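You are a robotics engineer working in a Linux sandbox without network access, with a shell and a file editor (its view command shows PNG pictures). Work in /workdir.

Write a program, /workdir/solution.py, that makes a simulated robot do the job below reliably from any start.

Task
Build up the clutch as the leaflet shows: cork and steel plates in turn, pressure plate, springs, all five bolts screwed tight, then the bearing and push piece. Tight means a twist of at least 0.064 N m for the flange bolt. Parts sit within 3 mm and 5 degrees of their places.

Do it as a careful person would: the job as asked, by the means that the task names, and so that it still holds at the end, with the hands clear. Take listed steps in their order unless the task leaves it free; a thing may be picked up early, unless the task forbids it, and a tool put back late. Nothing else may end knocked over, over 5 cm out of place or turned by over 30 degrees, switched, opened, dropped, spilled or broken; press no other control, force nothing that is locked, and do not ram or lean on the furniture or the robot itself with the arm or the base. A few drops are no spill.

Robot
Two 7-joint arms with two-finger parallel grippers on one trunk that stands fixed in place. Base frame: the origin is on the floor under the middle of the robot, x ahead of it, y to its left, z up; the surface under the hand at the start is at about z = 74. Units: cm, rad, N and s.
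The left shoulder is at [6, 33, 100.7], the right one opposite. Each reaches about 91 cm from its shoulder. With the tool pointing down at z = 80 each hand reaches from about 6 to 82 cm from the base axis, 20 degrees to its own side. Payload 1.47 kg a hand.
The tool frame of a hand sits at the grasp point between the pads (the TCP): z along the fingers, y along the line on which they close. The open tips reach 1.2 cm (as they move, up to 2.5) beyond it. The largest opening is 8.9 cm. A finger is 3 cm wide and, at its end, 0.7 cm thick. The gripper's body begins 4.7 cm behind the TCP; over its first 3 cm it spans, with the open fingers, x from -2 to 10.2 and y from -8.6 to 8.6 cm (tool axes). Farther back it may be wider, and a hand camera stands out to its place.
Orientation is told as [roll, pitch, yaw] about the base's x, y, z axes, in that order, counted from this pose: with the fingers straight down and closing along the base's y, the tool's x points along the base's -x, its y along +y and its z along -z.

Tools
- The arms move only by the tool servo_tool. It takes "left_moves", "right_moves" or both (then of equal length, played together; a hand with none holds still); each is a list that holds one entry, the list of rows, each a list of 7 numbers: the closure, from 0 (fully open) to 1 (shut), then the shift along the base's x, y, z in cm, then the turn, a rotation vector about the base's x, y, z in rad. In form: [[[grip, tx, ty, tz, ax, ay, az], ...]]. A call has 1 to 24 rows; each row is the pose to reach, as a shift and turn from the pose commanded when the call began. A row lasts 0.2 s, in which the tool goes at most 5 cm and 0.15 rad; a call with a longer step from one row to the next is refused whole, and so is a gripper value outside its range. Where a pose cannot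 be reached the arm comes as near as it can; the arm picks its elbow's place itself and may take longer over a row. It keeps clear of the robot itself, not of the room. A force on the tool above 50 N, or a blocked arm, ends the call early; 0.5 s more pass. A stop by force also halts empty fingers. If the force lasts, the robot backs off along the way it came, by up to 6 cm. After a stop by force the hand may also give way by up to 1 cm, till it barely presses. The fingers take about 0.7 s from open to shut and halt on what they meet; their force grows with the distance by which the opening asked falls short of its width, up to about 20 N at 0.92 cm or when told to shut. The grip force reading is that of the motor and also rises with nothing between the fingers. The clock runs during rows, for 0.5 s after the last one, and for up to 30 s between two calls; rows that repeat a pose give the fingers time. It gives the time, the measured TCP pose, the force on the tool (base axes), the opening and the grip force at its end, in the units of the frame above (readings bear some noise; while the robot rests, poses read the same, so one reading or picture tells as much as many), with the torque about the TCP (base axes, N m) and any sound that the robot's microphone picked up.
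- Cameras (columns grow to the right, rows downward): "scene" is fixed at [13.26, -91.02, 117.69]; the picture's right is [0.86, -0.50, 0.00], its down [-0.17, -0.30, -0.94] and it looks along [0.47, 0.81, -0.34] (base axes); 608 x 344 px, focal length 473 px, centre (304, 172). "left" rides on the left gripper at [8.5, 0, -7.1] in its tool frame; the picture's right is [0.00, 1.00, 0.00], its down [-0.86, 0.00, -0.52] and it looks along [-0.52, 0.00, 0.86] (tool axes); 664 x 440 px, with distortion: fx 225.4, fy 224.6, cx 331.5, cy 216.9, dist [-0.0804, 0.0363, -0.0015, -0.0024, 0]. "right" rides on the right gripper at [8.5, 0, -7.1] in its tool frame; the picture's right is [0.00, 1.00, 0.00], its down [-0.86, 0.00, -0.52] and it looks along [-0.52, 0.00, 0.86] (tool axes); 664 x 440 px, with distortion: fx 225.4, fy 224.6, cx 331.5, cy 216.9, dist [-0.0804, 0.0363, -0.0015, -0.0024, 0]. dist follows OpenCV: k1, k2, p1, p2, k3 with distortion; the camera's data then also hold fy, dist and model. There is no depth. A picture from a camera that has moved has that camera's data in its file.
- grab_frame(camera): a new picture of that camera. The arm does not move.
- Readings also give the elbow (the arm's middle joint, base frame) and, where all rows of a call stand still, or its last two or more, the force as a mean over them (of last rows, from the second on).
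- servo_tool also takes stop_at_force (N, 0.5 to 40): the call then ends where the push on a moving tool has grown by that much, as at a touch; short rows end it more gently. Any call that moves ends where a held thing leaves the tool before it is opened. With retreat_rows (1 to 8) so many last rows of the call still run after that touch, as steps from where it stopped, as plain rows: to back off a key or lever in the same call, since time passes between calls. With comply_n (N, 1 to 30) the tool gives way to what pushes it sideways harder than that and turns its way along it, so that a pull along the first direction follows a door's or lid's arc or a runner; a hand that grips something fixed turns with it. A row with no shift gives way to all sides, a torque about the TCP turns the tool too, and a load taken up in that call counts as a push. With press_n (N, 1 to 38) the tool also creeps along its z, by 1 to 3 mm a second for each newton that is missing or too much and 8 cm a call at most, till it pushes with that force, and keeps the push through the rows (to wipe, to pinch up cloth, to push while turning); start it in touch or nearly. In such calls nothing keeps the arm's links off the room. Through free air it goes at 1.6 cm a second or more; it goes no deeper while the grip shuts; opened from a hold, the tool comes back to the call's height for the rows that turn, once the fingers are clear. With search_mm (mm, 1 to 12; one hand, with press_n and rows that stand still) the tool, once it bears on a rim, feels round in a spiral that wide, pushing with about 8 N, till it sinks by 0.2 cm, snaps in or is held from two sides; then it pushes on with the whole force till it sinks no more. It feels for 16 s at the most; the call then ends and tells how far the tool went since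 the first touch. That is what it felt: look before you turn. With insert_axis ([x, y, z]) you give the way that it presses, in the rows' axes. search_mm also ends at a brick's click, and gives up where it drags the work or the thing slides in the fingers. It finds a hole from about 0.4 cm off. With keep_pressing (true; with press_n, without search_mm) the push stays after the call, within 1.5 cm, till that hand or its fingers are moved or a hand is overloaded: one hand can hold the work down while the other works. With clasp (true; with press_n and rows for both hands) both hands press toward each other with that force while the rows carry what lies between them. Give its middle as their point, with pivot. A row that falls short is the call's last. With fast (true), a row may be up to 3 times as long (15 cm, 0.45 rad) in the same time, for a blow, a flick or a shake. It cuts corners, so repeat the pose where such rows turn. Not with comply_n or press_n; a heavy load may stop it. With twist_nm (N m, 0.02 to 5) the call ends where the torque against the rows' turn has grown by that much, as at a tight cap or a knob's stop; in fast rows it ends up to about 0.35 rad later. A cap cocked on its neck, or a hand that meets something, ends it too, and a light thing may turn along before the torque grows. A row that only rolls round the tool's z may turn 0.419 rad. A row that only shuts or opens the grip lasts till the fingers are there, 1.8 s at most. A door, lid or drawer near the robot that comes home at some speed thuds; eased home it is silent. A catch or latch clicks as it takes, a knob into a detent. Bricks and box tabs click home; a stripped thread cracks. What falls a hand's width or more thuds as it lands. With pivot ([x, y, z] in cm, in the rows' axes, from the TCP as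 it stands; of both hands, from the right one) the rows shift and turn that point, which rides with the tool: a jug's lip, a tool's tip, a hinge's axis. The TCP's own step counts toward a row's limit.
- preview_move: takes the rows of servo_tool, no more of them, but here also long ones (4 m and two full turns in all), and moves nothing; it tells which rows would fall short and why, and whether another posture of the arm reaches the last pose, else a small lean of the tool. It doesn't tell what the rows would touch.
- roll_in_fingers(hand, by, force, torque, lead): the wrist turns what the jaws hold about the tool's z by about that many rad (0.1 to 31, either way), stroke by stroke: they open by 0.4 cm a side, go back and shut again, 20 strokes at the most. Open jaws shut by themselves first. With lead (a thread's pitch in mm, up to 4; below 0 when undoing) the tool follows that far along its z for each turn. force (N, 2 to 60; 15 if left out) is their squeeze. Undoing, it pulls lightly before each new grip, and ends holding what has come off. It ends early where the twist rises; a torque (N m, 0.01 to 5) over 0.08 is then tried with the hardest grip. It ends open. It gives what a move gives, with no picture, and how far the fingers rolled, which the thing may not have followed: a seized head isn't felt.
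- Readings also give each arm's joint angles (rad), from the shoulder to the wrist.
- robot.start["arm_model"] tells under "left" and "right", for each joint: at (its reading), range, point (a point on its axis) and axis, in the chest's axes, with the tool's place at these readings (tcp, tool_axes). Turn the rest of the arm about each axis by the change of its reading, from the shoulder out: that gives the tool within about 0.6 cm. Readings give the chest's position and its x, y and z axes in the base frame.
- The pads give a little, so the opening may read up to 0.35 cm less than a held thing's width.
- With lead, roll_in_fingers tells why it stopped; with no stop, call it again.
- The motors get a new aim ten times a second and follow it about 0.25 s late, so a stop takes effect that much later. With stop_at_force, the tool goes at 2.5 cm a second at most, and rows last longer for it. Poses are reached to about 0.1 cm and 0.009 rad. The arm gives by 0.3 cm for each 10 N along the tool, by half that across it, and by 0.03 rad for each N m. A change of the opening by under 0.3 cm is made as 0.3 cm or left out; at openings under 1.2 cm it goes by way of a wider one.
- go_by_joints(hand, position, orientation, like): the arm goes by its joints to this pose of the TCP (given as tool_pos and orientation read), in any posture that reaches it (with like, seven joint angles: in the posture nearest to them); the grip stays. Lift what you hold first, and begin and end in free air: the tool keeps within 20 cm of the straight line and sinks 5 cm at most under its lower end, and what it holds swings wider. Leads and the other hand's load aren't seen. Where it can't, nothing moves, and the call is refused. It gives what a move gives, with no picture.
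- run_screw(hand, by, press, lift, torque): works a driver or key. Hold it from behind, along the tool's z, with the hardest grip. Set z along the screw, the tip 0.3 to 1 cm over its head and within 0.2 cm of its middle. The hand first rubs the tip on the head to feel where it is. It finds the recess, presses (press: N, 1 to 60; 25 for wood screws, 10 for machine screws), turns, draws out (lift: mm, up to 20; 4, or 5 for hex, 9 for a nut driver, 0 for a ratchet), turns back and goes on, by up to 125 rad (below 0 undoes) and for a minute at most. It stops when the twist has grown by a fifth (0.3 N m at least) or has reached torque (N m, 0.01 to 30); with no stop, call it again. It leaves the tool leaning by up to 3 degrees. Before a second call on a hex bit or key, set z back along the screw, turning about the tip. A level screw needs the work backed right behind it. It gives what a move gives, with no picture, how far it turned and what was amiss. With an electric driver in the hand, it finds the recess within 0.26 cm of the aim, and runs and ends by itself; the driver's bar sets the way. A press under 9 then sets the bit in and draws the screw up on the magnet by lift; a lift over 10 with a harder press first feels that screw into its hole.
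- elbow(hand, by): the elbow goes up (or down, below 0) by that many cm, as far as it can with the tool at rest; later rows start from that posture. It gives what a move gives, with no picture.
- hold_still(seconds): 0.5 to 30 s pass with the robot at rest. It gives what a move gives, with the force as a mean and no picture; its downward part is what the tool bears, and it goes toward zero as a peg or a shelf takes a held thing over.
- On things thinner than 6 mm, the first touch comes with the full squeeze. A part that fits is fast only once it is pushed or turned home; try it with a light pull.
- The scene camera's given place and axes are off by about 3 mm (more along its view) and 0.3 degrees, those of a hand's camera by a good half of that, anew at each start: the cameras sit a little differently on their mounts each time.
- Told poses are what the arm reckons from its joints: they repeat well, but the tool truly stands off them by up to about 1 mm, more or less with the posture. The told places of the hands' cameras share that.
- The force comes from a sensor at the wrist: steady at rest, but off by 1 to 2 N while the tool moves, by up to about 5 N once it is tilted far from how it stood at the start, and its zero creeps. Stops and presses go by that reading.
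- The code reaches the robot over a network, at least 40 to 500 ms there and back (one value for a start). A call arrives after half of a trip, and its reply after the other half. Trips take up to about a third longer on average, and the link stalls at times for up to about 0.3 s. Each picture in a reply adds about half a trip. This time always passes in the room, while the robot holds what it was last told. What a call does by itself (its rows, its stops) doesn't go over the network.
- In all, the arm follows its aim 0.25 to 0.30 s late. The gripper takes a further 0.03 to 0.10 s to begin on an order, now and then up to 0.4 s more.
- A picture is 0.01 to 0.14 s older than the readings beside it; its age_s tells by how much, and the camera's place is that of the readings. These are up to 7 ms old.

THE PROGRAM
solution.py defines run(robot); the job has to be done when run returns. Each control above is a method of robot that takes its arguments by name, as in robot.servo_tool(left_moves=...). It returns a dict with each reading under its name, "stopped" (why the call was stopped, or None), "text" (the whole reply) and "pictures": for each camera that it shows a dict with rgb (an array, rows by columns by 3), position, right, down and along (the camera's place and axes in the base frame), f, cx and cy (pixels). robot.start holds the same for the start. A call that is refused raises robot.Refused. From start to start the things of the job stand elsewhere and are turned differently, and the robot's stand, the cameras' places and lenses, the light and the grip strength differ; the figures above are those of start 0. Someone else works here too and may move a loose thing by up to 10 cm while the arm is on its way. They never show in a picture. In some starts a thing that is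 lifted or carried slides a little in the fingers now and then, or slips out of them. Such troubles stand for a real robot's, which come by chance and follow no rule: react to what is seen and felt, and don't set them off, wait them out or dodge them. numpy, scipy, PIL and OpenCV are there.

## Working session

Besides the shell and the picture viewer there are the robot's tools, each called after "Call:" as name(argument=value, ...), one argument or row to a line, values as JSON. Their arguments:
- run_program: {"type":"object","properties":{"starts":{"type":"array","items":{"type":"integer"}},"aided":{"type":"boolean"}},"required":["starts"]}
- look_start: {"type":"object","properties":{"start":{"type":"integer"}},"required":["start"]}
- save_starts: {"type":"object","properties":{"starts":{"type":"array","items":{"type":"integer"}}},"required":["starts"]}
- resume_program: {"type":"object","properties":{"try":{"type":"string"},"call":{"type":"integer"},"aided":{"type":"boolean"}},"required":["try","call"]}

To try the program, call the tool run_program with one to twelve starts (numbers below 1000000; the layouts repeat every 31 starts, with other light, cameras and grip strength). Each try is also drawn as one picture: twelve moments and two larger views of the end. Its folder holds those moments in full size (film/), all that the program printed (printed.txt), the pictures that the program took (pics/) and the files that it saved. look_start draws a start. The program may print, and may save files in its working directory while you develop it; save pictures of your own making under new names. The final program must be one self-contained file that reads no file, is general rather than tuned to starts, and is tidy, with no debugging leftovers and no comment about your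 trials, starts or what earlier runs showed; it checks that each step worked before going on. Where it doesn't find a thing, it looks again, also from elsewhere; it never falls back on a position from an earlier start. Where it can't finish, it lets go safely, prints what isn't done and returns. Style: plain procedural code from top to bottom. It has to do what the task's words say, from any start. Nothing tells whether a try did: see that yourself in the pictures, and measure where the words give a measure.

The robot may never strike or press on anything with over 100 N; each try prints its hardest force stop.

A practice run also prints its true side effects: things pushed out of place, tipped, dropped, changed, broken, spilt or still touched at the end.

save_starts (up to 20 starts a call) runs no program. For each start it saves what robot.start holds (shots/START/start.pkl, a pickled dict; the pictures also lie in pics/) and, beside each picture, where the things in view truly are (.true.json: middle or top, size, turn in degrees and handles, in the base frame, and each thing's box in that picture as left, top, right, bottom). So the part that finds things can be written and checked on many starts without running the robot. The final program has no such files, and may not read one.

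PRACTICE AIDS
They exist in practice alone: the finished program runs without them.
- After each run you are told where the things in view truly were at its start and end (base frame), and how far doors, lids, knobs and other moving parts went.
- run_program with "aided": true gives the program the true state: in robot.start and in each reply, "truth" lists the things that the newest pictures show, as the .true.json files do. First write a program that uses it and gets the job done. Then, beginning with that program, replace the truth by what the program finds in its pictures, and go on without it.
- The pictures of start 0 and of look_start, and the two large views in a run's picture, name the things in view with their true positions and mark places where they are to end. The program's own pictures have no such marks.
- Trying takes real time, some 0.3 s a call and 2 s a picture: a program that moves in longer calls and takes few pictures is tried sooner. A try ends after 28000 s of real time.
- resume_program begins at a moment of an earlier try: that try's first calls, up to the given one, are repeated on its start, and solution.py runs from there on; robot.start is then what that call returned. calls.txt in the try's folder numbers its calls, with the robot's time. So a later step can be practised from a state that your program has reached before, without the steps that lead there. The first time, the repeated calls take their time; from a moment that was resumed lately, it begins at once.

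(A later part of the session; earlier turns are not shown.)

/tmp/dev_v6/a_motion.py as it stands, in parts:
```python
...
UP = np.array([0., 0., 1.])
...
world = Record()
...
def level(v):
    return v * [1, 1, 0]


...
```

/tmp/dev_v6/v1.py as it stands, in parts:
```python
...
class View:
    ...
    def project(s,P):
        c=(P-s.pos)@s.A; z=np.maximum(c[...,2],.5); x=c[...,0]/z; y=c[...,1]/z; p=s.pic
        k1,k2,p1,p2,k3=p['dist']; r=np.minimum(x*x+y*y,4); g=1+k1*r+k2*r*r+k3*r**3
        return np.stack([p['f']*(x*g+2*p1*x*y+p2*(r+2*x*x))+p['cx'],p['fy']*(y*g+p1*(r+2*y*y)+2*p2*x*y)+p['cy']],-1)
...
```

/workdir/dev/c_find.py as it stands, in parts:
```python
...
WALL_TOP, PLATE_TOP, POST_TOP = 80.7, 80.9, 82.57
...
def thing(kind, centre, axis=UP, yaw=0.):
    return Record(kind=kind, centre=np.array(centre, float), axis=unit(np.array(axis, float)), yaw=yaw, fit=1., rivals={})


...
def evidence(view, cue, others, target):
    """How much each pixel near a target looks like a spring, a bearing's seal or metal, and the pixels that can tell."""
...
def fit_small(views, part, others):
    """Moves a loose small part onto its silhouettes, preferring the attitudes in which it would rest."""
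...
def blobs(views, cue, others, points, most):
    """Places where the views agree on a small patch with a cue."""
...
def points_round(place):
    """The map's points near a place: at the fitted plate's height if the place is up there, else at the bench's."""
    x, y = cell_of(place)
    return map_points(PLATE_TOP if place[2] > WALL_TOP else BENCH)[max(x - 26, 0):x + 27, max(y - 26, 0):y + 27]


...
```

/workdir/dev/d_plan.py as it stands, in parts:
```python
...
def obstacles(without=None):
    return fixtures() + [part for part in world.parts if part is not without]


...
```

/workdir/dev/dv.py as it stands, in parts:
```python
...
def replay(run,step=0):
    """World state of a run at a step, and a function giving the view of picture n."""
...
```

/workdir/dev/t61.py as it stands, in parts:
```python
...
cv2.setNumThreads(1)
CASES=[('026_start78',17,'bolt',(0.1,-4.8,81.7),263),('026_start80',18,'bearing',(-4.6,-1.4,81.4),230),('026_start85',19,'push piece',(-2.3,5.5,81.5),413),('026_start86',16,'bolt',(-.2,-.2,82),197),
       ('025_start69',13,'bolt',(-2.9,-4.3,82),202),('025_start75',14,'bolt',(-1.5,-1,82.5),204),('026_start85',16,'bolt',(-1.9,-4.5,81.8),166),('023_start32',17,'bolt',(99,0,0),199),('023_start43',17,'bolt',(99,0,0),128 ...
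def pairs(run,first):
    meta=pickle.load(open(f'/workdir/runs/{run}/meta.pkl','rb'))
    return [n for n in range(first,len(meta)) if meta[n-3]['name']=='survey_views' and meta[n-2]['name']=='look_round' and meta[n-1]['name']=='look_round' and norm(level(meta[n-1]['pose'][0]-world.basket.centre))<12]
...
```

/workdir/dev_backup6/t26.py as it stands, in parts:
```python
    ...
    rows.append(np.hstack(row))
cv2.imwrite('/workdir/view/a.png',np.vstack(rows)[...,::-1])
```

```bash
cd /workdir/dev; export OMP_NUM_THREADS=1; cat > t62.py <<'E'
from dv import *
from t61 import pairs
run,step,kind,t,first=('026_start80',18,'bearing',(-4.6,-1.4,81.4),230)
view=replay(run,step); world.parts=[]
ns=pairs(run,first)[:3]; mid=level(world.basket.centre)+UP*PLATE_TOP
T=level(mid)+t; rows=[]
for n in ns:
    V=[view(n-1),view(n)]
    O=obstacles()
    print(n,[(round(a,2),(b-level(mid)).round(1).tolist()) for a,b in blobs(V,'seal',O,points_round(mid),6)])
    p=fit_small(V,thing('bearing',T),O); print('  fit',p.fit,(p.centre-level(mid)).round(2),p.axis.round(2),[(round(r[0],1),round(r[3],2),round(r[4],1)) for r in world.results])
    for v in V:
        u=project(v,T[None])[0].astype(int); s=np.s_[max(u[1]-40,0):u[1]+40,u[0]-40:u[0]+40]
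        ims=[v.rgb[s]]
        for cue in ('seal','metal'):
            im,m=evidence(v,cue,O,T); ims.append(np.dstack([im*m,im*m,np.maximum(im*m,(1-m)*120)]).astype(np.uint8)[s])
        rows.append(cv2.resize(np.vstack(ims),(240,720),interpolation=cv2.INTER_NEAREST))
cv2.imwrite('/workdir/view/a.png',np.hstack(rows)[...,::-1])
E
python t62.py
```

```text
230 [(0.96, [-4.3, -1.3, 81.6]), (0.67, [2.2, 6.5, 82.3]), (0.63, [-5.3, -2.5, 83.7]), (0.63, [0.4, 6.5, 82.3]), (0.55, [-3.1, 6.0, 81.6]), (0.54, [6.4, 1.5, 83.7])]
  fit 0.15836833034585376 [-4.64 -2.21 81.95] [ 1.   -0.01  0.02] [(np.float64(372.9), 0.37, np.float64(3.6)), (np.float64(369.8), 0.26, np.float64(7.2)), (np.float64(282.0), 0.36, np.float64(3.5))]
248 [(0.79, [-4.3, -1.0, 81.6]), (0.43, [-6.1, -1.0, 83.7]), (0.33, [-3.3, 5.7, 81.6]), (0.3, [-5.1, -2.5, 81.6]), (0.29, [5.4, -2.5, 82.3]), (0.29, [-5.3, -4.3, 83.0])]
  fit -0.5389996340735637 [-3.57 -1.22 81.86] [-0.06  1.    0.01] [(np.float64(264.1), 0.38, np.float64(6.0)), (np.float64(247.1), 0.32, np.float64(5.9)), (np.float64(209.2), 0.14, np.float64(0.8))]
266 [(1.0, [-4.6, -1.3, 82.3]), (0.68, [6.4, -2.5, 82.3]), (0.62, [5.9, 3.2, 81.6]), (0.56, [6.4, -0.5, 82.3]), (0.51, [-4.3, -4.8, 81.6]), (0.51, [1.4, -6.5, 83.7])]
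  fit -0.5613260852628286 [-2.92 -1.42 81.98] [-0.16  0.99  0.01] [(np.float64(384.8), 0.02, np.float64(0.1)), (np.float64(385.2), 0.25, np.float64(8.1)), (np.float64(294.7), 0.03, np.float64(0.2))]
```

View /workdir/view/a.png

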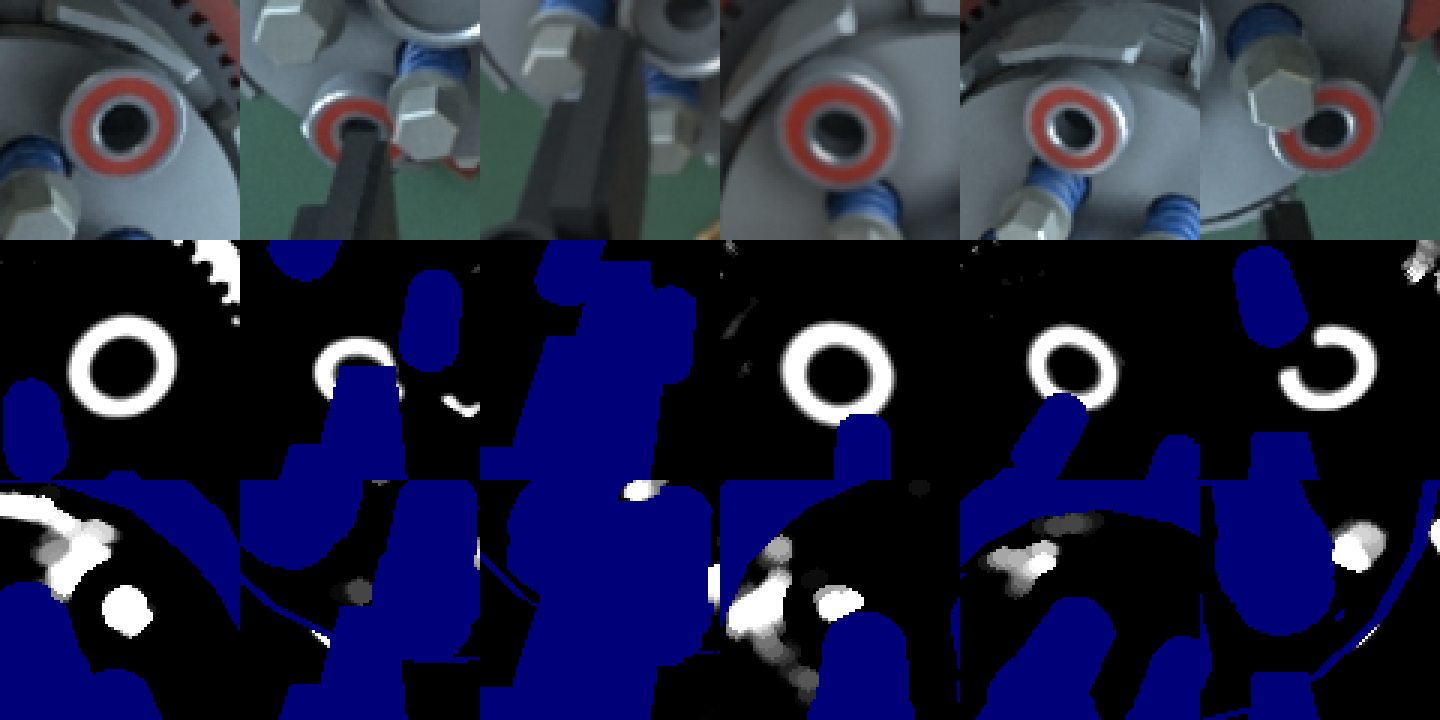

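```bash
cd /workdir/dev; cat e_job.py | sed -n 1,330p
```

```text
# ---------------------------------------------------------------- taking stock

def truth_of(kind, p):  #D
    names = {'cork': 'cork', 'steel': 'steel', 'plate': 'pressure', 'spring': 'spring', 'bolt': 'bolt', 'bearing': 'bearing', 'push piece': 'push'}  #D
    found = [t for t in world.truth or [] if names[kind] in t['name'] and norm(np.array(t['centre']) - p) < 3]  #D
    t = found and min(found, key=lambda t: norm(np.array(t['centre']) - p))  #D
    return 'TRUTH %s yaw %d tilt %d' % (np.round(np.array(t['centre']) - p, 2).tolist(), t['yaw'], t['tilt']) if t else ''  #D
def tell(what, part):  #D
    log(what, part.kind, part.centre, 'tilt %d yaw %d fit %.2f pic %d' % (np.degrees(np.arccos(min(part.axis[2], 1))), np.degrees(part.yaw), part.fit, world.count), truth_of(part.kind, part.centre))  #D
def survey_views(middle):
    """Pictures from above the bench; their places vary from round to round."""
    views, shift = [], 3.5 * polar(2.4 * world.surveys) * (world.surveys > 0)
    world.surveys += 1
    for hand in sorted(SIDE, key=lambda hand: -norm(pose(hand)[0] - PARKED[hand][0])):
        for x, y, facing in ((-24, 36, -1.5), (-14, 40, 0), (-2, 40, 0), (9, 40, 0), (9, 13, 0), (-2, 13, 0), (-14, 13, 0), (-24, 14, -1.5)):
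            for yaw, inward in product((0, .6, -.6, 1.2), (0, .25)):
                R = turn_z(PI + (facing + yaw) * SIDE[hand]) @ turn([0, .547 + .2 * (x > 0), 0]) @ POINTING_DOWN
                p = np.array([middle[0] + x * (1 - inward), middle[1] * .6 + y * SIDE[hand], 103]) + shift - R @ CAMERA_AT
                if posture(hand, p, R) is not None:
                    travel(hand, p, R, 2.8)
                    views.append(look(hand))
                    break
    return views


def map_bench(views):
    flat = find_flat(views)
    rings = [part for part in flat if part.kind in RINGS]
    places = rings + [rack for rack in world.racks if all(norm(level(rack.centre - ring.centre)) > 4 for ring in rings)]
    racks = [find_rack(views_of(views, level(place.centre) + WOOD_TOP * UP, 3), place, flat) for place in places]
    world.racks = [rack for rack in racks if rack]
    map_ground(views, flat)
    world.parts = flat


def missing(kind):
    """Whether fewer loose parts of a kind are known for sure than the job still needs."""
    return sum(part.kind == kind and (part.fit > .7 or tries(part.centre) < 2) for part in world.parts) < world.to_fit.count(kind)


def search_plate(kind):
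    """The loose small part of a kind that lies on the fitted pressure plate, as a list of one or none."""
    middle = level(world.basket.centre) + UP * PLATE_TOP
    hand = nearest_hand(middle + 8 * UP)
    views = look_round(hand, viewpoints(hand, middle + polar(2.4 * world.surveys, 2))[1])
    found = [part.rivals[kind] for part in (find_small(views, obstacles(), points_round(middle)) if views else []) if kind in part.rivals]
    seats = np.vstack([posts(), middle])
    for part in found: tell(' on plate', part)  #D
    loose = [part for part in found if part.fit > .5 and on_basket(part) and (part.axis[2] < .9 or norm(level(seats - part.centre)).min() > .6)]
    return sorted(loose, key=lambda part: part.fit)[-1:]


def survey(views=None):
    """Looks over the whole bench and lists the loose parts anew."""
    views = views or survey_views(world.basket.centre)
    map_bench(views)
    for kind in filter(missing, REPEATS):
        fallen = find_fallen(views, kind, world.parts)
        if fallen: tell(' fallen', fallen)  #D
        world.parts += [fallen] if fallen else []
    small = find_small(views, obstacles(), map_points(BENCH))
    small = [part for part in small if part.fit > .5 + .1 * max(abs(part.centre[1] - world.basket.centre[1]) - 50, 0)]
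    world.parts = sort_out(world.parts + small, weed=True)
    if 'plate' not in world.to_fit and missing(world.to_fit[0]) and (world.dropped or world.surveys % 3 == 0):
        world.parts = sort_out(world.parts + search_plate(world.to_fit[0]), weed=True)
    world.stale = False
    log('SURVEY', 'pic', world.count, *['%s%s' % (part.kind[:3], np.round(part.centre[:2]).astype(int).tolist()) for part in world.parts], 'MISSING', [k for k in set(world.to_fit) if missing(k)])  #D


def get_bearings():
    """Finds the basket, calibrates both hand cameras on its posts and takes stock."""
    first = [make_view(hand, world.robot.start['pictures'][hand], pose(hand), gap(hand)) for hand in SIDE if not world.surveys]
    basket = world.basket or (find_basket(first) if first else None)
    for hand in SIDE:
        if not go_by_joints(hand, PARKED[hand][0] + 2 * UP, PARKED[hand][1]):
            park(hand)
    views = survey_views(basket.centre if basket else np.array([60., 0, 0]))
    world.basket = find_basket(views)
    if not world.basket:
        raise Setback('the clutch basket is not to be seen')
    map_bench(views)
    centres = {}
    for hand in ('right', 'left'):
        near = views_of([view for view in views if view.hand == hand], posts().mean(0), 2)
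        if not calibrate(hand, look_round(hand, viewpoints(hand, posts().mean(0))[1]) + near):
            world.tried_at.append(('basket', world.basket.centre))
            raise Setback('the posts are not to be made out')
        centres[hand] = world.basket.centre.copy()
    world.basket.centre = (centres['left'] + centres['right']) / 2
    world.offset = {hand: centre - world.basket.centre for hand, centre in centres.items()}
    for view in views:
        aim(view, world.correction[view.hand])
    survey(views)
    return True


def forget(part):
    world.parts = [other for other in world.parts if other is not part]


def inspect(part, hand):
    """Looks closely at a small part and at what lies round it. Returns the part as it is now, and the pictures."""
    cost, spots = viewpoints(hand, part.centre, part)
    if cost > 2.6:
        other_cost, other_spots = viewpoints(OTHER[hand], part.centre, part)
        if other_cost < cost - .5:
            hand, spots = OTHER[hand], other_spots
    views = look_round(hand, spots)
    if not views:
        raise Setback(f'the {part.kind} cannot be seen closely')
    world.parts = [other for other in world.parts if other.kind not in SMALL or norm(other.centre - part.centre) > 3]
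    found = find_small(views, obstacles(), points_round(part.centre))
    world.parts = sort_out(world.parts + [other for other in found if other.fit > .55])
    alike = [other for other in world.parts if other.kind == part.kind and norm(other.centre - part.centre) < 3]
    if not alike:
        log('   not found; saw', [(o.kind, o.centre.round(1).tolist(), round(o.fit, 2)) for o in found], 'pic', world.count)  #D
        raise Setback(f'the {part.kind} is not where it was')
    return min(alike, key=lambda other: norm(other.centre - part.centre)), views


def look_again(hand, part, views):
    """Refines a part's place with one more picture; it must still be there."""
    views.append(look(hand))
    before = part.centre
    if part.kind in SMALL:
        others = obstacles(part)
        fit_small(views, part, others)
        bundles, spacing = rays_round(views[-1:], part, others)
        shape = SHAPES[part.kind][:-1] if socketed(part) else SHAPES[part.kind]
        common, area = overlap(bundles, spacing, shape, part.centre, part.axis)
        there = part.fit > .45 and (area < 1 or common > .35)
        log('   last view', area, common)  #D
    else:
        there = fit_flat(views[-1:], part, [other for other in obstacles(part) if not on_basket(part, 13) or other.kind in SMALL]).fit > .6
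    tell(' hover', part)  #D
    if not there or norm(part.centre - before) > 1.5:
        raise Setback(f'the {part.kind} has moved')


# ---------------------------------------------------------------- handling

def lower(hand, p, R, step=.2, force=3):
    """Goes gently to a pose; returns how far short of it a touch stopped the hand."""
    stopped = move(hand, p, R, step=step, stop_at_force=force)['stopped']
    check_hold(hand)
    return float(norm(pose(hand)[0] - p)) if stopped else 0.


def let_go(hand, by=.8):
    held, world.held[hand] = world.held[hand], None
    move(hand, opening=max(gap(hand) + by, 1.6), rest=1)
    return held


def approach(part, seat):
    """Looks at a part and hovers over it, ready to grip. Returns the part as it is now, and the plan if there is one."""
    views, plan = [], plan_grip(part, seat)
    if part.kind in SMALL:
        part, views = inspect(part, plan[0] if plan else 'left' if part.centre[1] > 0 else 'right')
        tell(' seen', part)  #D
        plan = plan_grip(part, seat)
    for looks in range(4):
        if not plan:
            break
        hand, grip, _ = plan
        hover = grip.p + UP * (1.3 + max(np.vstack(hulls(part))[:, 2].max() - grip.p[2] + tip_reach(grip.width), 0) + 1.5 * norm(grip.R[:2, 2]))
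        if looks and views[-1].hand == hand and norm(pose(hand)[0] - hover) < 1.2 and angle_between(pose(hand)[1], grip.R) < .3:
            break
        travel(hand, hover, grip.R, grip.opening)
        if looks < 3:
            look_again(hand, part, views)
            plan = plan_grip(part, seat)
    return part, plan


def take(part, hand, grip):
    """Goes down, grips a part and lifts it."""
    log(' grip', hand, grip.use, 'lean %.2f cost %.1f open %.1f rise %.2f' % (np.arccos(-grip.R[2, 2]), grip.cost, grip.opening, grip.rise), grip.p)  #D
    world.failed_grips.append((grip.p, grip.R))
    ring = part.kind in RINGS
    near = grip.p - grip.R[:, 2] * ring
    move(hand, level(near) + UP * max(pose(hand)[0][2] - .8, grip.p[2] + 1), grip.R, grip.opening)
    settle(hand, level(near) + UP * pose(hand)[0][2], grip.R, .07)
    if ring and norm(grip.R[:2, 2]) > .3:
        lower(hand, near, grip.R, .3)
    flush = ring and grip.rise > .15
    short = lower(hand, grip.p - .4 * UP * flush, grip.R, .3 - .15 * flush) - .4 * flush
    p, R = pose(hand)
    if short < .3:
        move(hand, opening=0, **(dict(press_n=5, rest=5) if flush else {}))
    log(' shut', 'short', short, 'gap', gap(hand), 'of', grip.width, pose(hand)[0] - grip.p, world.readings[hand + '_contact_force'])  #D
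    least, most = (.4, grip.width + .45) if grip.use == 'rough' else (1, 2.25) if ring else grip.width + np.array([-.25, .25])
    if short >= .3 or not least < gap(hand) < most:
        move(hand, opening=grip.opening)
        move(hand, pose(hand)[0] + 3 * UP)
        raise Setback(f'the grip on the {part.kind} failed')
    forget(part)
    world.held[hand] = hold_of(part, grip, p, R)
    world.held[hand].width = gap(hand)
    move(hand, p + 3.5 * UP, R, step=.7)
    check_hold(hand)
    world.failed_grips.pop()


def drag(part):
    """Draws a small part that lies a little way toward more room, by pressing on its top. False if that cannot be done."""
    lying = part.kind == 'bearing' or (part.kind in SMALL and abs(part.axis[2]) < .9)
    plan = plan_drag(part) if lying else None
    if plan:
        hand, p, R, way = plan
        log(' drag', hand, p, 'lean %.2f' % np.arccos(-R[2, 2]), way)  #D
        travel(hand, p + 2 * UP, R, 0)
        settle(hand, p + UP, R, .1)
        lower(hand, p - .4 * UP, R, .15, 2.5)
        move(hand, pose(hand)[0] + way, R, step=.25, press_n=2, insert_axis=[0, 0, -1])
        log('  dragged', pose(hand)[0] - p)  #D
        move(hand, pose(hand)[0] + 3.5 * UP, step=1.)
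        part.centre = part.centre + .6 * way
    return bool(plan)


def pick(part, seat):
    """Takes a part up, or else a neighbour that leaves no room for that. Returns the hand and what it is to do next."""
    for _ in range(4):
        world.tried_at.append((part.kind, part.centre))
        part, plan = approach(part, seat)
        near = [other for other in world.parts if other.kind in SMALL and 0 < norm(other.centre - part.centre) < 9]
        stuck = tries(part.centre) % 4 == 3 if plan else tries(part.centre) % 3 or not near
        if stuck and drag(part):
            continue
        if plan:
            take(part, *plan[:2])
            world.tried_at.pop()
            return plan[0], plan[2]
        if not near:
            break
        part, seat = min(near, key=lambda other: tries(other.centre) + norm(other.centre - part.centre) / 9), None
    raise Setback(f'there is no room to grip the {part.kind}')


def match_held(view, part):
    """Fits a small part that is held by its top to its silhouette; it may have slid or swung between the pads."""
    (p, R), start, axis = view.tool, part.centre, part.axis
    tips = tip_reach(world.held[view.hand].width)
    lever = (p + R[:, 2] * (tips - .3) - start) @ axis
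    if part.kind == 'spring':
        shade = np.zeros_like(view.free)
        paint_hull(view, shade, corners((-1.5, .6, -1.2, 1.2, -2, tips)) @ R.T + p)
        view = Record(**{**vars(view), 'free': view.free * (1 - shade)})
    bundles, spacing = rays_round([view], part, obstacles())

    def prior(centres, axes):
        return np.hstack([(centres + lever * axes - start - lever * axis) @ R * [3, 15, 10], (axes - axis) @ R * [3, 30, 3]])

    part.fit = 0.
    if len(bundles[0].rays) >= 150:
        swings = np.array([turn(R[:, 1] * angle) @ axis for angle in (0, -.3, .3, -.6, .6)])
        _, part.centre, axis_found, part.fit, _ = match_silhouettes(bundles, spacing, SHAPES[part.kind], start, swings, prior)
        set_attitude(part, turn_onto(axis, axis_found) @ attitude(part))


def measure_hold(view):
    """Corrects, from a picture of the hand's camera, how its part sits in the fingers. False if that is not made out."""
    held, (p, R) = world.held[view.hand], view.tool
    part = as_held(held, p, R)
    tell('  expected', part)  #D
    if held.kind in SMALL:
        match_held(view, part)
    else:
        fit_flat([view], part)
    tell('  measured', part)  #D
    centre, axes = R.T @ (part.centre - p), R.T @ attitude(part)
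    trusted = part.fit > .62
    if held.kind == 'bolt':
        centre[0] -= np.clip((centre[0] - held.centre[0]) / 2, -.1, .1)
    elif held.kind in SMALL:
        # The grip tells the place of these better than a picture does, unless they have plainly moved.
        foot = min(low for _, low, _ in SHAPES[held.kind])
        trusted = part.fit > .75 and norm(centre - held.centre + foot * (axes - held.axes)[:, 2]) > .5
        log('   moved', trusted)  #D
    if trusted:
        held.centre, held.axes = centre, axes
    return trusted


def pass_over(giver):
    """Hands a part that is held by its side to the other hand, which takes it by its top."""
    held, taker, meeting = world.held[giver], OTHER[giver], np.array([41., 0., 90.])
    half = np.arccos(-held.axes[2, 2]) / 2
    giving, taking = (np.array([0, -SIDE[hand] * np.sin(half), -np.cos(half)]) for hand in (giver, taker))
    R, Q = frame(-taking, giving), frame([1, 0, 0], taking)
    travel(giver, meeting - R @ held.centre, R)
    settle(giver, meeting - R @ held.centre, R, .08)
    wanted = end_hold(held.kind)
    p = as_held(held, *pose(giver)).centre - Q @ wanted.centre
    try:
        travel(taker, p - 5 * taking, Q, wanted.width + 1.4, alone=False)
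        move(taker, p - 1.6 * taking, Q, step=1.5)
        settle(taker, p - 1.6 * taking, Q, .07)
        short = lower(taker, p, Q, .3, 4)
        wanted.centre = pose(taker)[1].T @ (as_held(held, *pose(giver)).centre - pose(taker)[0]) * [1, 0, 1]
        move(taker, opening=0)
        log(' pass', 'short', short, pose(taker)[0] - p, 'gap', gap(taker), world.readings[taker + '_contact_force'])  #D
        if short > .4 or abs(gap(taker) - wanted.width) > .3:
            move(taker, opening=wanted.width + 1.4)
            raise Setback(f'the {held.kind} was not taken over')
        world.held[taker] = wanted
        let_go(giver, 1.4)
    finally:
        leaver = giver if world.held[taker] else taker
        move(leaver, pose(leaver)[0] - 6 * pose(leaver)[1][:, 2], step=1.5)
        park(leaver)
    check_hold(taker)
    return taker


def set_down(hand):
    """Lays the held part on free mat where both hands reach it."""
    held = world.held[hand]
    spot = clear_spot(held.kind)
    rest = rest_pose(hand, held, pose(hand)[1], spot, heights(obstacles()))
    _, p, R = rest or (0, spot + UP * (tip_reach(held.width) + 1), straight_down(hand, spot))
    travel(hand, p + 2 * UP, R)
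    lower(hand, p - .1 * UP, R, .25)
    part = as_held(let_go(hand, 1.4), *pose(hand))
    part.centre[2] += BENCH - lowest(SHAPES[part.kind], part.centre, part.axis)
    part.rivals = {part.kind: part}
    move(hand, pose(hand)[0] + 4 * UP, step=1.5)
```

```bash
cd /workdir/dev; cat e_job.py | sed -n 331,640p
```

```text
    world.parts.append(part)
    log(' set down', part.kind, part.centre, part.axis)  #D


def empty_hands():
    for hand in SIDE:
        if world.held[hand] and gap(hand) < world.held[hand].width * .55:
            world.held[hand] = None
        if world.held[hand]:
            move(hand, pose(hand)[0] + 3 * UP, step=1.5)
            set_down(hand)


# ---------------------------------------------------------------- putting parts in

def seat_offset(view, part):
    """Where this picture shows the basket, against where it is thought to be."""
    view.free = view.free * (1 - painted(view, [part] + [other for other in world.fitted if other.kind == 'bolt'], .1))
    numbers, places = sight_posts(view, .3)
    shift = np.median(places - posts()[numbers], 0) if len(numbers) > 1 else np.zeros(3)
    log('  posts', numbers, shift)  #D
    return shift * (norm(shift) < .25)


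def poke(hand, p, R, start, force):
    """Lowers the tool straight down from a height toward p; returns where a touch or the end of the way finds it."""
    if pose(hand)[0][2] < start - .1:
        move(hand, level(pose(hand)[0]) + UP * start)
    settle(hand, level(p) + UP * start, R, .04)
    lower(hand, p, R, .15, force)
    return pose(hand)[0]


def feel_in(hand, p, R, entry):
    """Lowers a part to p. While it stops at the height where it would enter, tries the likeliest place not yet tried."""
    held, play = world.held[hand], 2.5 if world.held[hand].kind == 'plate' else 1
    if held.kind == 'bolt':
        rim = poke(hand, p + .36 * R[:, 1] - .3 * UP, R, entry + .7, 2.5)[2]
        log('  rim', rim - entry)  #D
        if rim < entry - .3:
            rim = max(rim, poke(hand, p - .36 * R[:, 1] - .3 * UP, R, entry + .7, 2.5)[2])
        if rim > entry + .6:
            return False
        sight = R @ (held.centre + [0, 0, 1.1] - CAMERA_AT)
        p, entry = level(p + sight / sight[2] * (rim - entry)) + UP * (rim - .6), rim
    offsets = play * np.dstack([*np.mgrid[-.5:.51:.02, -.5:.51:.02], np.zeros((51, 51))])
    odds = (1 + ((offsets @ R[:, :2] / [.17, .13] / play) ** 2).sum(2)) ** -2.5
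    for _ in range(12):
        offset = offsets[np.unravel_index(cv2.GaussianBlur(odds, (0, 0), 2.5).argmax(), odds.shape)]
        reached = poke(hand, p + offset, R, entry + .45, 6)
        log('  feel', (reached - p) @ R[:, :2], 'depth', entry - reached[2], world.readings[hand + '_contact_force'])  #D
        if reached[2] < entry - min(.6, .42 * (entry - p[2])):
            return True
        if held.kind == 'bolt' and reached[2] > entry + .15:
            p, entry = p + UP * (reached[2] - entry), reached[2]
        odds *= np.where(norm(offsets - level(reached - p)) < .09 * play, .03, 1) * np.where(norm(offsets - offset) < .06 * play, .4, 1)
    return False


def thread_on(hand, p, R, entry):
    """Lowers a spring over its post and into the plate's cup, feeling round where it is stopped."""
    poke(hand, p, R, entry + .6, 8)
    for _ in range(2):
        log('  thread', (pose(hand)[0] - p) @ R[:, :2], 'depth', entry - pose(hand)[0][2], 'of', entry - p[2])  #D
        if pose(hand)[0][2] > p[2] + .25:
            move(hand, rest=4, press_n=5, search_mm=3, insert_axis=[0, 0, -1])
            check_hold(hand)
    return entry - pose(hand)[0][2] > min(2.1, entry - p[2] - .3) and norm(level(pose(hand)[0] - p)) < .75


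def aim_at(hand, seat, firmly):
    """The pose in which to let the held part go, the tool's height at its entry, and a place above that."""
    held = world.held[hand]
    found = seat_pose(hand, held, seat, joints(hand)[6] * (held.kind != 'bolt' or firmly), 3 if firmly else .15)
    if not found:
        raise Setback(f'the {held.kind} is held askew')
    p, R = found
    entry = ENTRY[held.kind] - (R @ held.centre)[2]
    return p, R, entry, level(p) + UP * (max(entry, p[2]) + (3 if held.kind in RINGS else 1.3))


def seat_part(hand, seat):
    """Brings the held part over its seat, puts it in and lets go."""
    held = world.held[hand]
    for _ in range(1 if held.kind == 'spring' else 3):
        R = aim_at(hand, seat, False)[1]
        place = showing_place(hand, R) if held.kind in SMALL else None
        if place is not None:
            travel(hand, place, R)
        measure_hold(look(hand))
        p, R, entry, hover = aim_at(hand, seat, held.kind in SMALL)
        travel(hand, hover, R)
        view = look(hand)
        if held.kind not in SMALL and not measure_hold(view):
            move(hand, hover + 4 * UP - 4 * R[:, 0], R)
            measure_hold(look(hand))
        p, R, entry, hover = aim_at(hand, seat, True)
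        p = p + seat_offset(view, as_held(held, *view.tool))
        if angle_between(pose(hand)[1], R) > .25 or norm(pose(hand)[0] - hover) > 2:
            travel(hand, hover, R)
        log(' seat', hand, p, 'entry', entry, 'lean %.2f q7 %.1f' % (np.arccos(-R[2, 2]), joints(hand)[6]))  #D
        if p[2] > entry - .15 or held.kind in RINGS:
            settle(hand, p + UP, R)
            done = lower(hand, p - .15 * UP * (held.kind in RINGS), R, .15, 2.5) < .9
            log('  lowered', pose(hand)[0] - p)  #D
        else:
            done = (thread_on if held.kind == 'spring' else feel_in)(hand, p, R, entry)
        if done:
            let_go(hand, .7)
            world.placed = True
        move(hand, level(pose(hand)[0]) + UP * max(pose(hand)[0][2] + 3.5 * done, hover[2]), step=1.2)
        if done:
            return
    raise Setback(f'the {held.kind} does not go in')


def nearest_hand(p):
    """The hand that is closest to a place over the basket, of those that reach it pointing down."""
    return min(SIDE, key=lambda hand: norm(pose(hand)[0] - p) + 99 * (not reaches(hand, p, straight_down(hand, p), 4)))


def look_into_basket():
    middle = world.basket.centre + 6.5 * UP
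    hand = nearest_hand(middle + 8 * UP)
    R = straight_down(hand, middle) @ turn([0, .3, 0])
    travel(hand, middle - R @ (17 * CAMERA_LOOKS + CAMERA_AT), R, WIDEST)
    return look(hand)


def work_down(ring, turned):
    """Turns and centres a ring that hangs on the basket's rim with both finger tips, so that it drops."""
    p = level(ring.centre) + UP * (WALL_TOP - .7 + tip_reach(WIDEST))
    hand = nearest_hand(p)
    R = turn_z(turned) @ straight_down(hand, p)
    travel(hand, p + 2.5 * UP, R, WIDEST)
    settle(hand, p + 1.8 * UP, R)
    lower(hand, p, R, .15, 2.5)
    p, shift = pose(hand)[0], level(world.basket.centre - ring.centre)
    angle = wrap(world.basket.yaw - ring.yaw, 2 * PI / REPEATS[ring.kind]) * (2.2 if ring.kind == 'cork' else 1)
    steps = [(p + min(2 * s, 1) * shift, turn_z(s * angle) @ R) for s in np.linspace(0, 1, 11)[1:]]
    steps += [(p + shift + polar(1.5 * s, .1), turn_z(angle + .15 * np.sin(s)) @ R) for s in np.linspace(0, 2 * PI, 13)[1:]]
    follow(hand, steps, press_n=2)
    move(hand, level(pose(hand)[0]) + UP * (p[2] + 2.5), step=1.)


def ring_seated(kind):
    """Whether a ring of this kind lies on top of the stack; one that hangs on the rim is helped down."""
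    for turned in (0, 1.1, -1.1, .5):
        view = look_into_basket()
        ring = fit_flat([view], thing(kind, level(world.basket.centre) + UP * (ENTRY[kind] - .3)))
        tell(' rim', ring)  #D
        if ring.fit < .66 or ring.centre[2] < 79.8:
            wall = circle(5.3, 48, 79.5 - .25 * (sum(other in RINGS for other in world.to_fit) - 1)) + level(world.basket.centre)
            brown = np.mean(sample(cv2.add(view.share['wood'], view.share['red']), project(view, wall)) > 100)
            log('  brown', brown)  #D
            return (brown > .25) == (kind == 'cork')
        if norm(level(ring.centre - world.basket.centre)) > .9 or (kind == 'cork' and turned < 0):
            return False
        work_down(ring, turned)
    raise Setback(f'the {kind} plate hangs on the rim')


def feel_top(kind, seat):
    """Touches a seat from above with shut fingers. Returns the hand, and how much higher than a fitted part it is met."""
    p = level(seat) + UP * (TOP[kind] + tip_reach(0))
    hand = nearest_hand(p)
    R = straight_down(hand, p)
    travel(hand, p + UP * (4.5 if kind == 'plate' else 2.2), R, 0)
    settle(hand, level(p) + UP * pose(hand)[0][2], R, .1)
    lower(hand, p - .6 * UP, R, .25, 2.5)
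    log('  top', kind, pose(hand)[0] - p)  #D
    return hand, pose(hand)[0][2] - p[2]


def tighten(hand, seat, high):
    """Screws the bolt in a post's bore further in; True once the twist has risen to that of a tight bolt."""
    p = level(seat) + UP * (TOP['bolt'] + high - .78 + tip_reach(1.2))
    R = straight_down(hand, p)
    move(hand, p + 1.6 * UP, R, 2.4, rest=2)
    settle(hand, p + 1.2 * UP, R)
    stopped = lower(hand, p, R) > .3 or call('roll_in_fingers', hand=hand, by=31, lead=1., torque=.1)['stopped']
    log('  rolled', [l[:200] for l in world.readings['text'].split('\n') if 'roll' in l], pose(hand)[0] - p, gap(hand))  #D
    world.closure[hand] = closure_for(gap(hand))
    move(hand, pose(hand)[0] + 3 * UP, step=1.5)
    return 'twist' in str(stopped)


def seated(kind, seat):
    """Whether a part is home in its seat. One that is nearly there is helped in, and a bolt is screwed tight."""
    if kind in RINGS:
        home, world.placed = ring_seated(kind), False
        return home
    tight = kind != 'bolt'
    for _ in range(7 if kind == 'bolt' else 4):
        hand, high = feel_top(kind, seat)
        if high > .27 and kind != 'bolt':
            move(hand, rest=4, press_n=5, search_mm=3, insert_axis=[0, 0, -1])
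        move(hand, pose(hand)[0] + 2.5 * UP, step=1.5)
        if high < -.36 or (high < .27 and tight) or (kind == 'bolt' and high > 1.1):
            break
        if kind == 'bolt':
            tight = tighten(hand, seat, high)
    world.placed = kind == 'bolt' and -.36 < high < 1.1
    if not (-.36 < high < .27 and tight):
        return False
    if kind == 'spring':
        view = look(hand)
        coils = level(seat) + np.r_[circle(.7, 12, 82.3), circle(.7, 12, 81.7)]
        log('  blue', sample(view.share['blue'], project(view, coils)).mean() / 255)  #D
        return sample(view.share['blue'], project(view, coils)).mean() > 80
    return True


# ---------------------------------------------------------------- the job

def lying_on(ring):
    """A small part that would be lifted with a ring or the plate, or None."""
    inner, outer = (0, 5.8) if ring.kind == 'plate' else (4.5, 6.05)
    for part in world.parts:
        if part.kind in SMALL and (part.fit > .7 or tries(part.centre) < 2):
            points = (np.vstack([*hulls(part), part.centre]) - ring.centre) @ attitude(ring)
            if ((norm(points[:, :2]) > inner) & (norm(points[:, :2]) < outer) & (points[:, 2] > 0)).any():
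                return part


def choose(kind):
    """The loose part of a kind that is in the way on the basket, or else promises the least trouble; or None."""
    def trouble(part):
        if kind in SMALL:
            awkward = 1 - abs(part.axis[2]) - 2 * on_basket(part)
        else:
            awkward = bool(lying_on(part)) - 9 * on_basket(part, 12.5)
        return tries(part.centre) + norm(part.centre - world.basket.centre) / 100 + (1 - part.fit) * 4 + awkward
    return min((part for part in world.parts if part.kind == kind), key=trouble, default=None)


def attempt(kind, seat):
    """One go at a step; True once the part is found to be home."""
    empty_hands()
    if world.stale:
        survey()
    if not world.placed and missing(kind) and seated(kind, seat):
        return True
    if not world.placed:
        part = choose(kind)
        if not part:
            raise Setback(f'no {kind} is to be seen')
        log('TRY', kind, part.centre, tries(part.centre))  #D
        in_the_way = lying_on(part) if kind not in SMALL else None
        hand, purpose = pick(in_the_way or part, None if in_the_way else seat)
        if purpose == 'rest':
            set_down(hand)
            return False
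        seat_part(pass_over(hand) if purpose == 'pass' else hand, seat)
    if not seated(kind, seat):
        raise Setback(f'the {kind} is not in its seat')
    return True


def persist(step, *arguments, times=20):
    """Repeats a step till it has worked; after a setback the bench is looked over anew."""
    for _ in range(times):
        if step is not withdraw and (world.readings['time'] > LIMIT or CRASHES[0] > 3): return False  #D
        try:
            if step(*arguments):
                return True
        except (Setback, world.robot.Refused) as setback:
            print('Setback:', setback)
            log('SETBACK', setback)  #D
            world.stale = True
        except Exception:  #D
            import traceback; log('CRASH', traceback.format_exc()); world.stale = True; CRASHES[0] += 1  #D
    return False


def withdraw():
    empty_hands()
    for hand in SIDE:
        park(hand)
    return True


def run(robot):
    vars(world).update(
        robot=robot, readings=dict(robot.start), arms=robot.start['arm_model'], chest=np.array(robot.start['chest position']),
        closure=dict.fromkeys(SIDE, 0.), held=dict.fromkeys(SIDE), correction=dict.fromkeys(SIDE, np.zeros(6)),
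        mat_colour=dict.fromkeys(SIDE, (-.32, -.12, 80)), offset=dict.fromkeys(SIDE, np.zeros(3)), basket=None, ground=None,
        mat=False, free_mat=None, bench=None, seat_terrain=None, boards=[], racks=[],
        parts=[], fitted=[], failed_grips=[], tried_at=[], surveys=0, stale=True, placed=False, dropped=False,
        to_fit=['cork', 'steel'] * 3 + ['cork', 'plate'] + ['spring'] * 5 + ['bolt'] * 5 + ['bearing', 'push piece'])
    world.meta, world.count, world.truth = [], 0, None  #D
    if persist(get_bearings, times=4):
        while world.to_fit:
            kind = world.to_fit[0]
            seat = posts()[5 - world.to_fit.count(kind)] if kind in ('spring', 'bolt') else world.basket.centre
            log('== STEP', 20 - len(world.to_fit), kind)  #D
            open('state_%d.pkl' % (20 - len(world.to_fit)), 'wb').write(zlib.compress(pickle.dumps({'at': world.readings['time'], **{k: v for k, v in vars(world).items() if k not in ('robot', 'readings', 'meta', 'count', 'results', 'candidates')}})))  #D
            if not persist(attempt, kind, seat):
                break
            if kind not in RINGS:
                world.fitted.append(thing(kind, level(seat) + UP * (82.75 if kind == 'bolt' else SEATED[kind]), yaw=world.basket.yaw))
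            world.to_fit.pop(0)
            world.placed = world.dropped = False
            world.stale |= kind == 'plate'
    persist(withdraw, times=3)
    print('Not done: ' + ', '.join(world.to_fit) if world.to_fit else 'The clutch is built up.')
```

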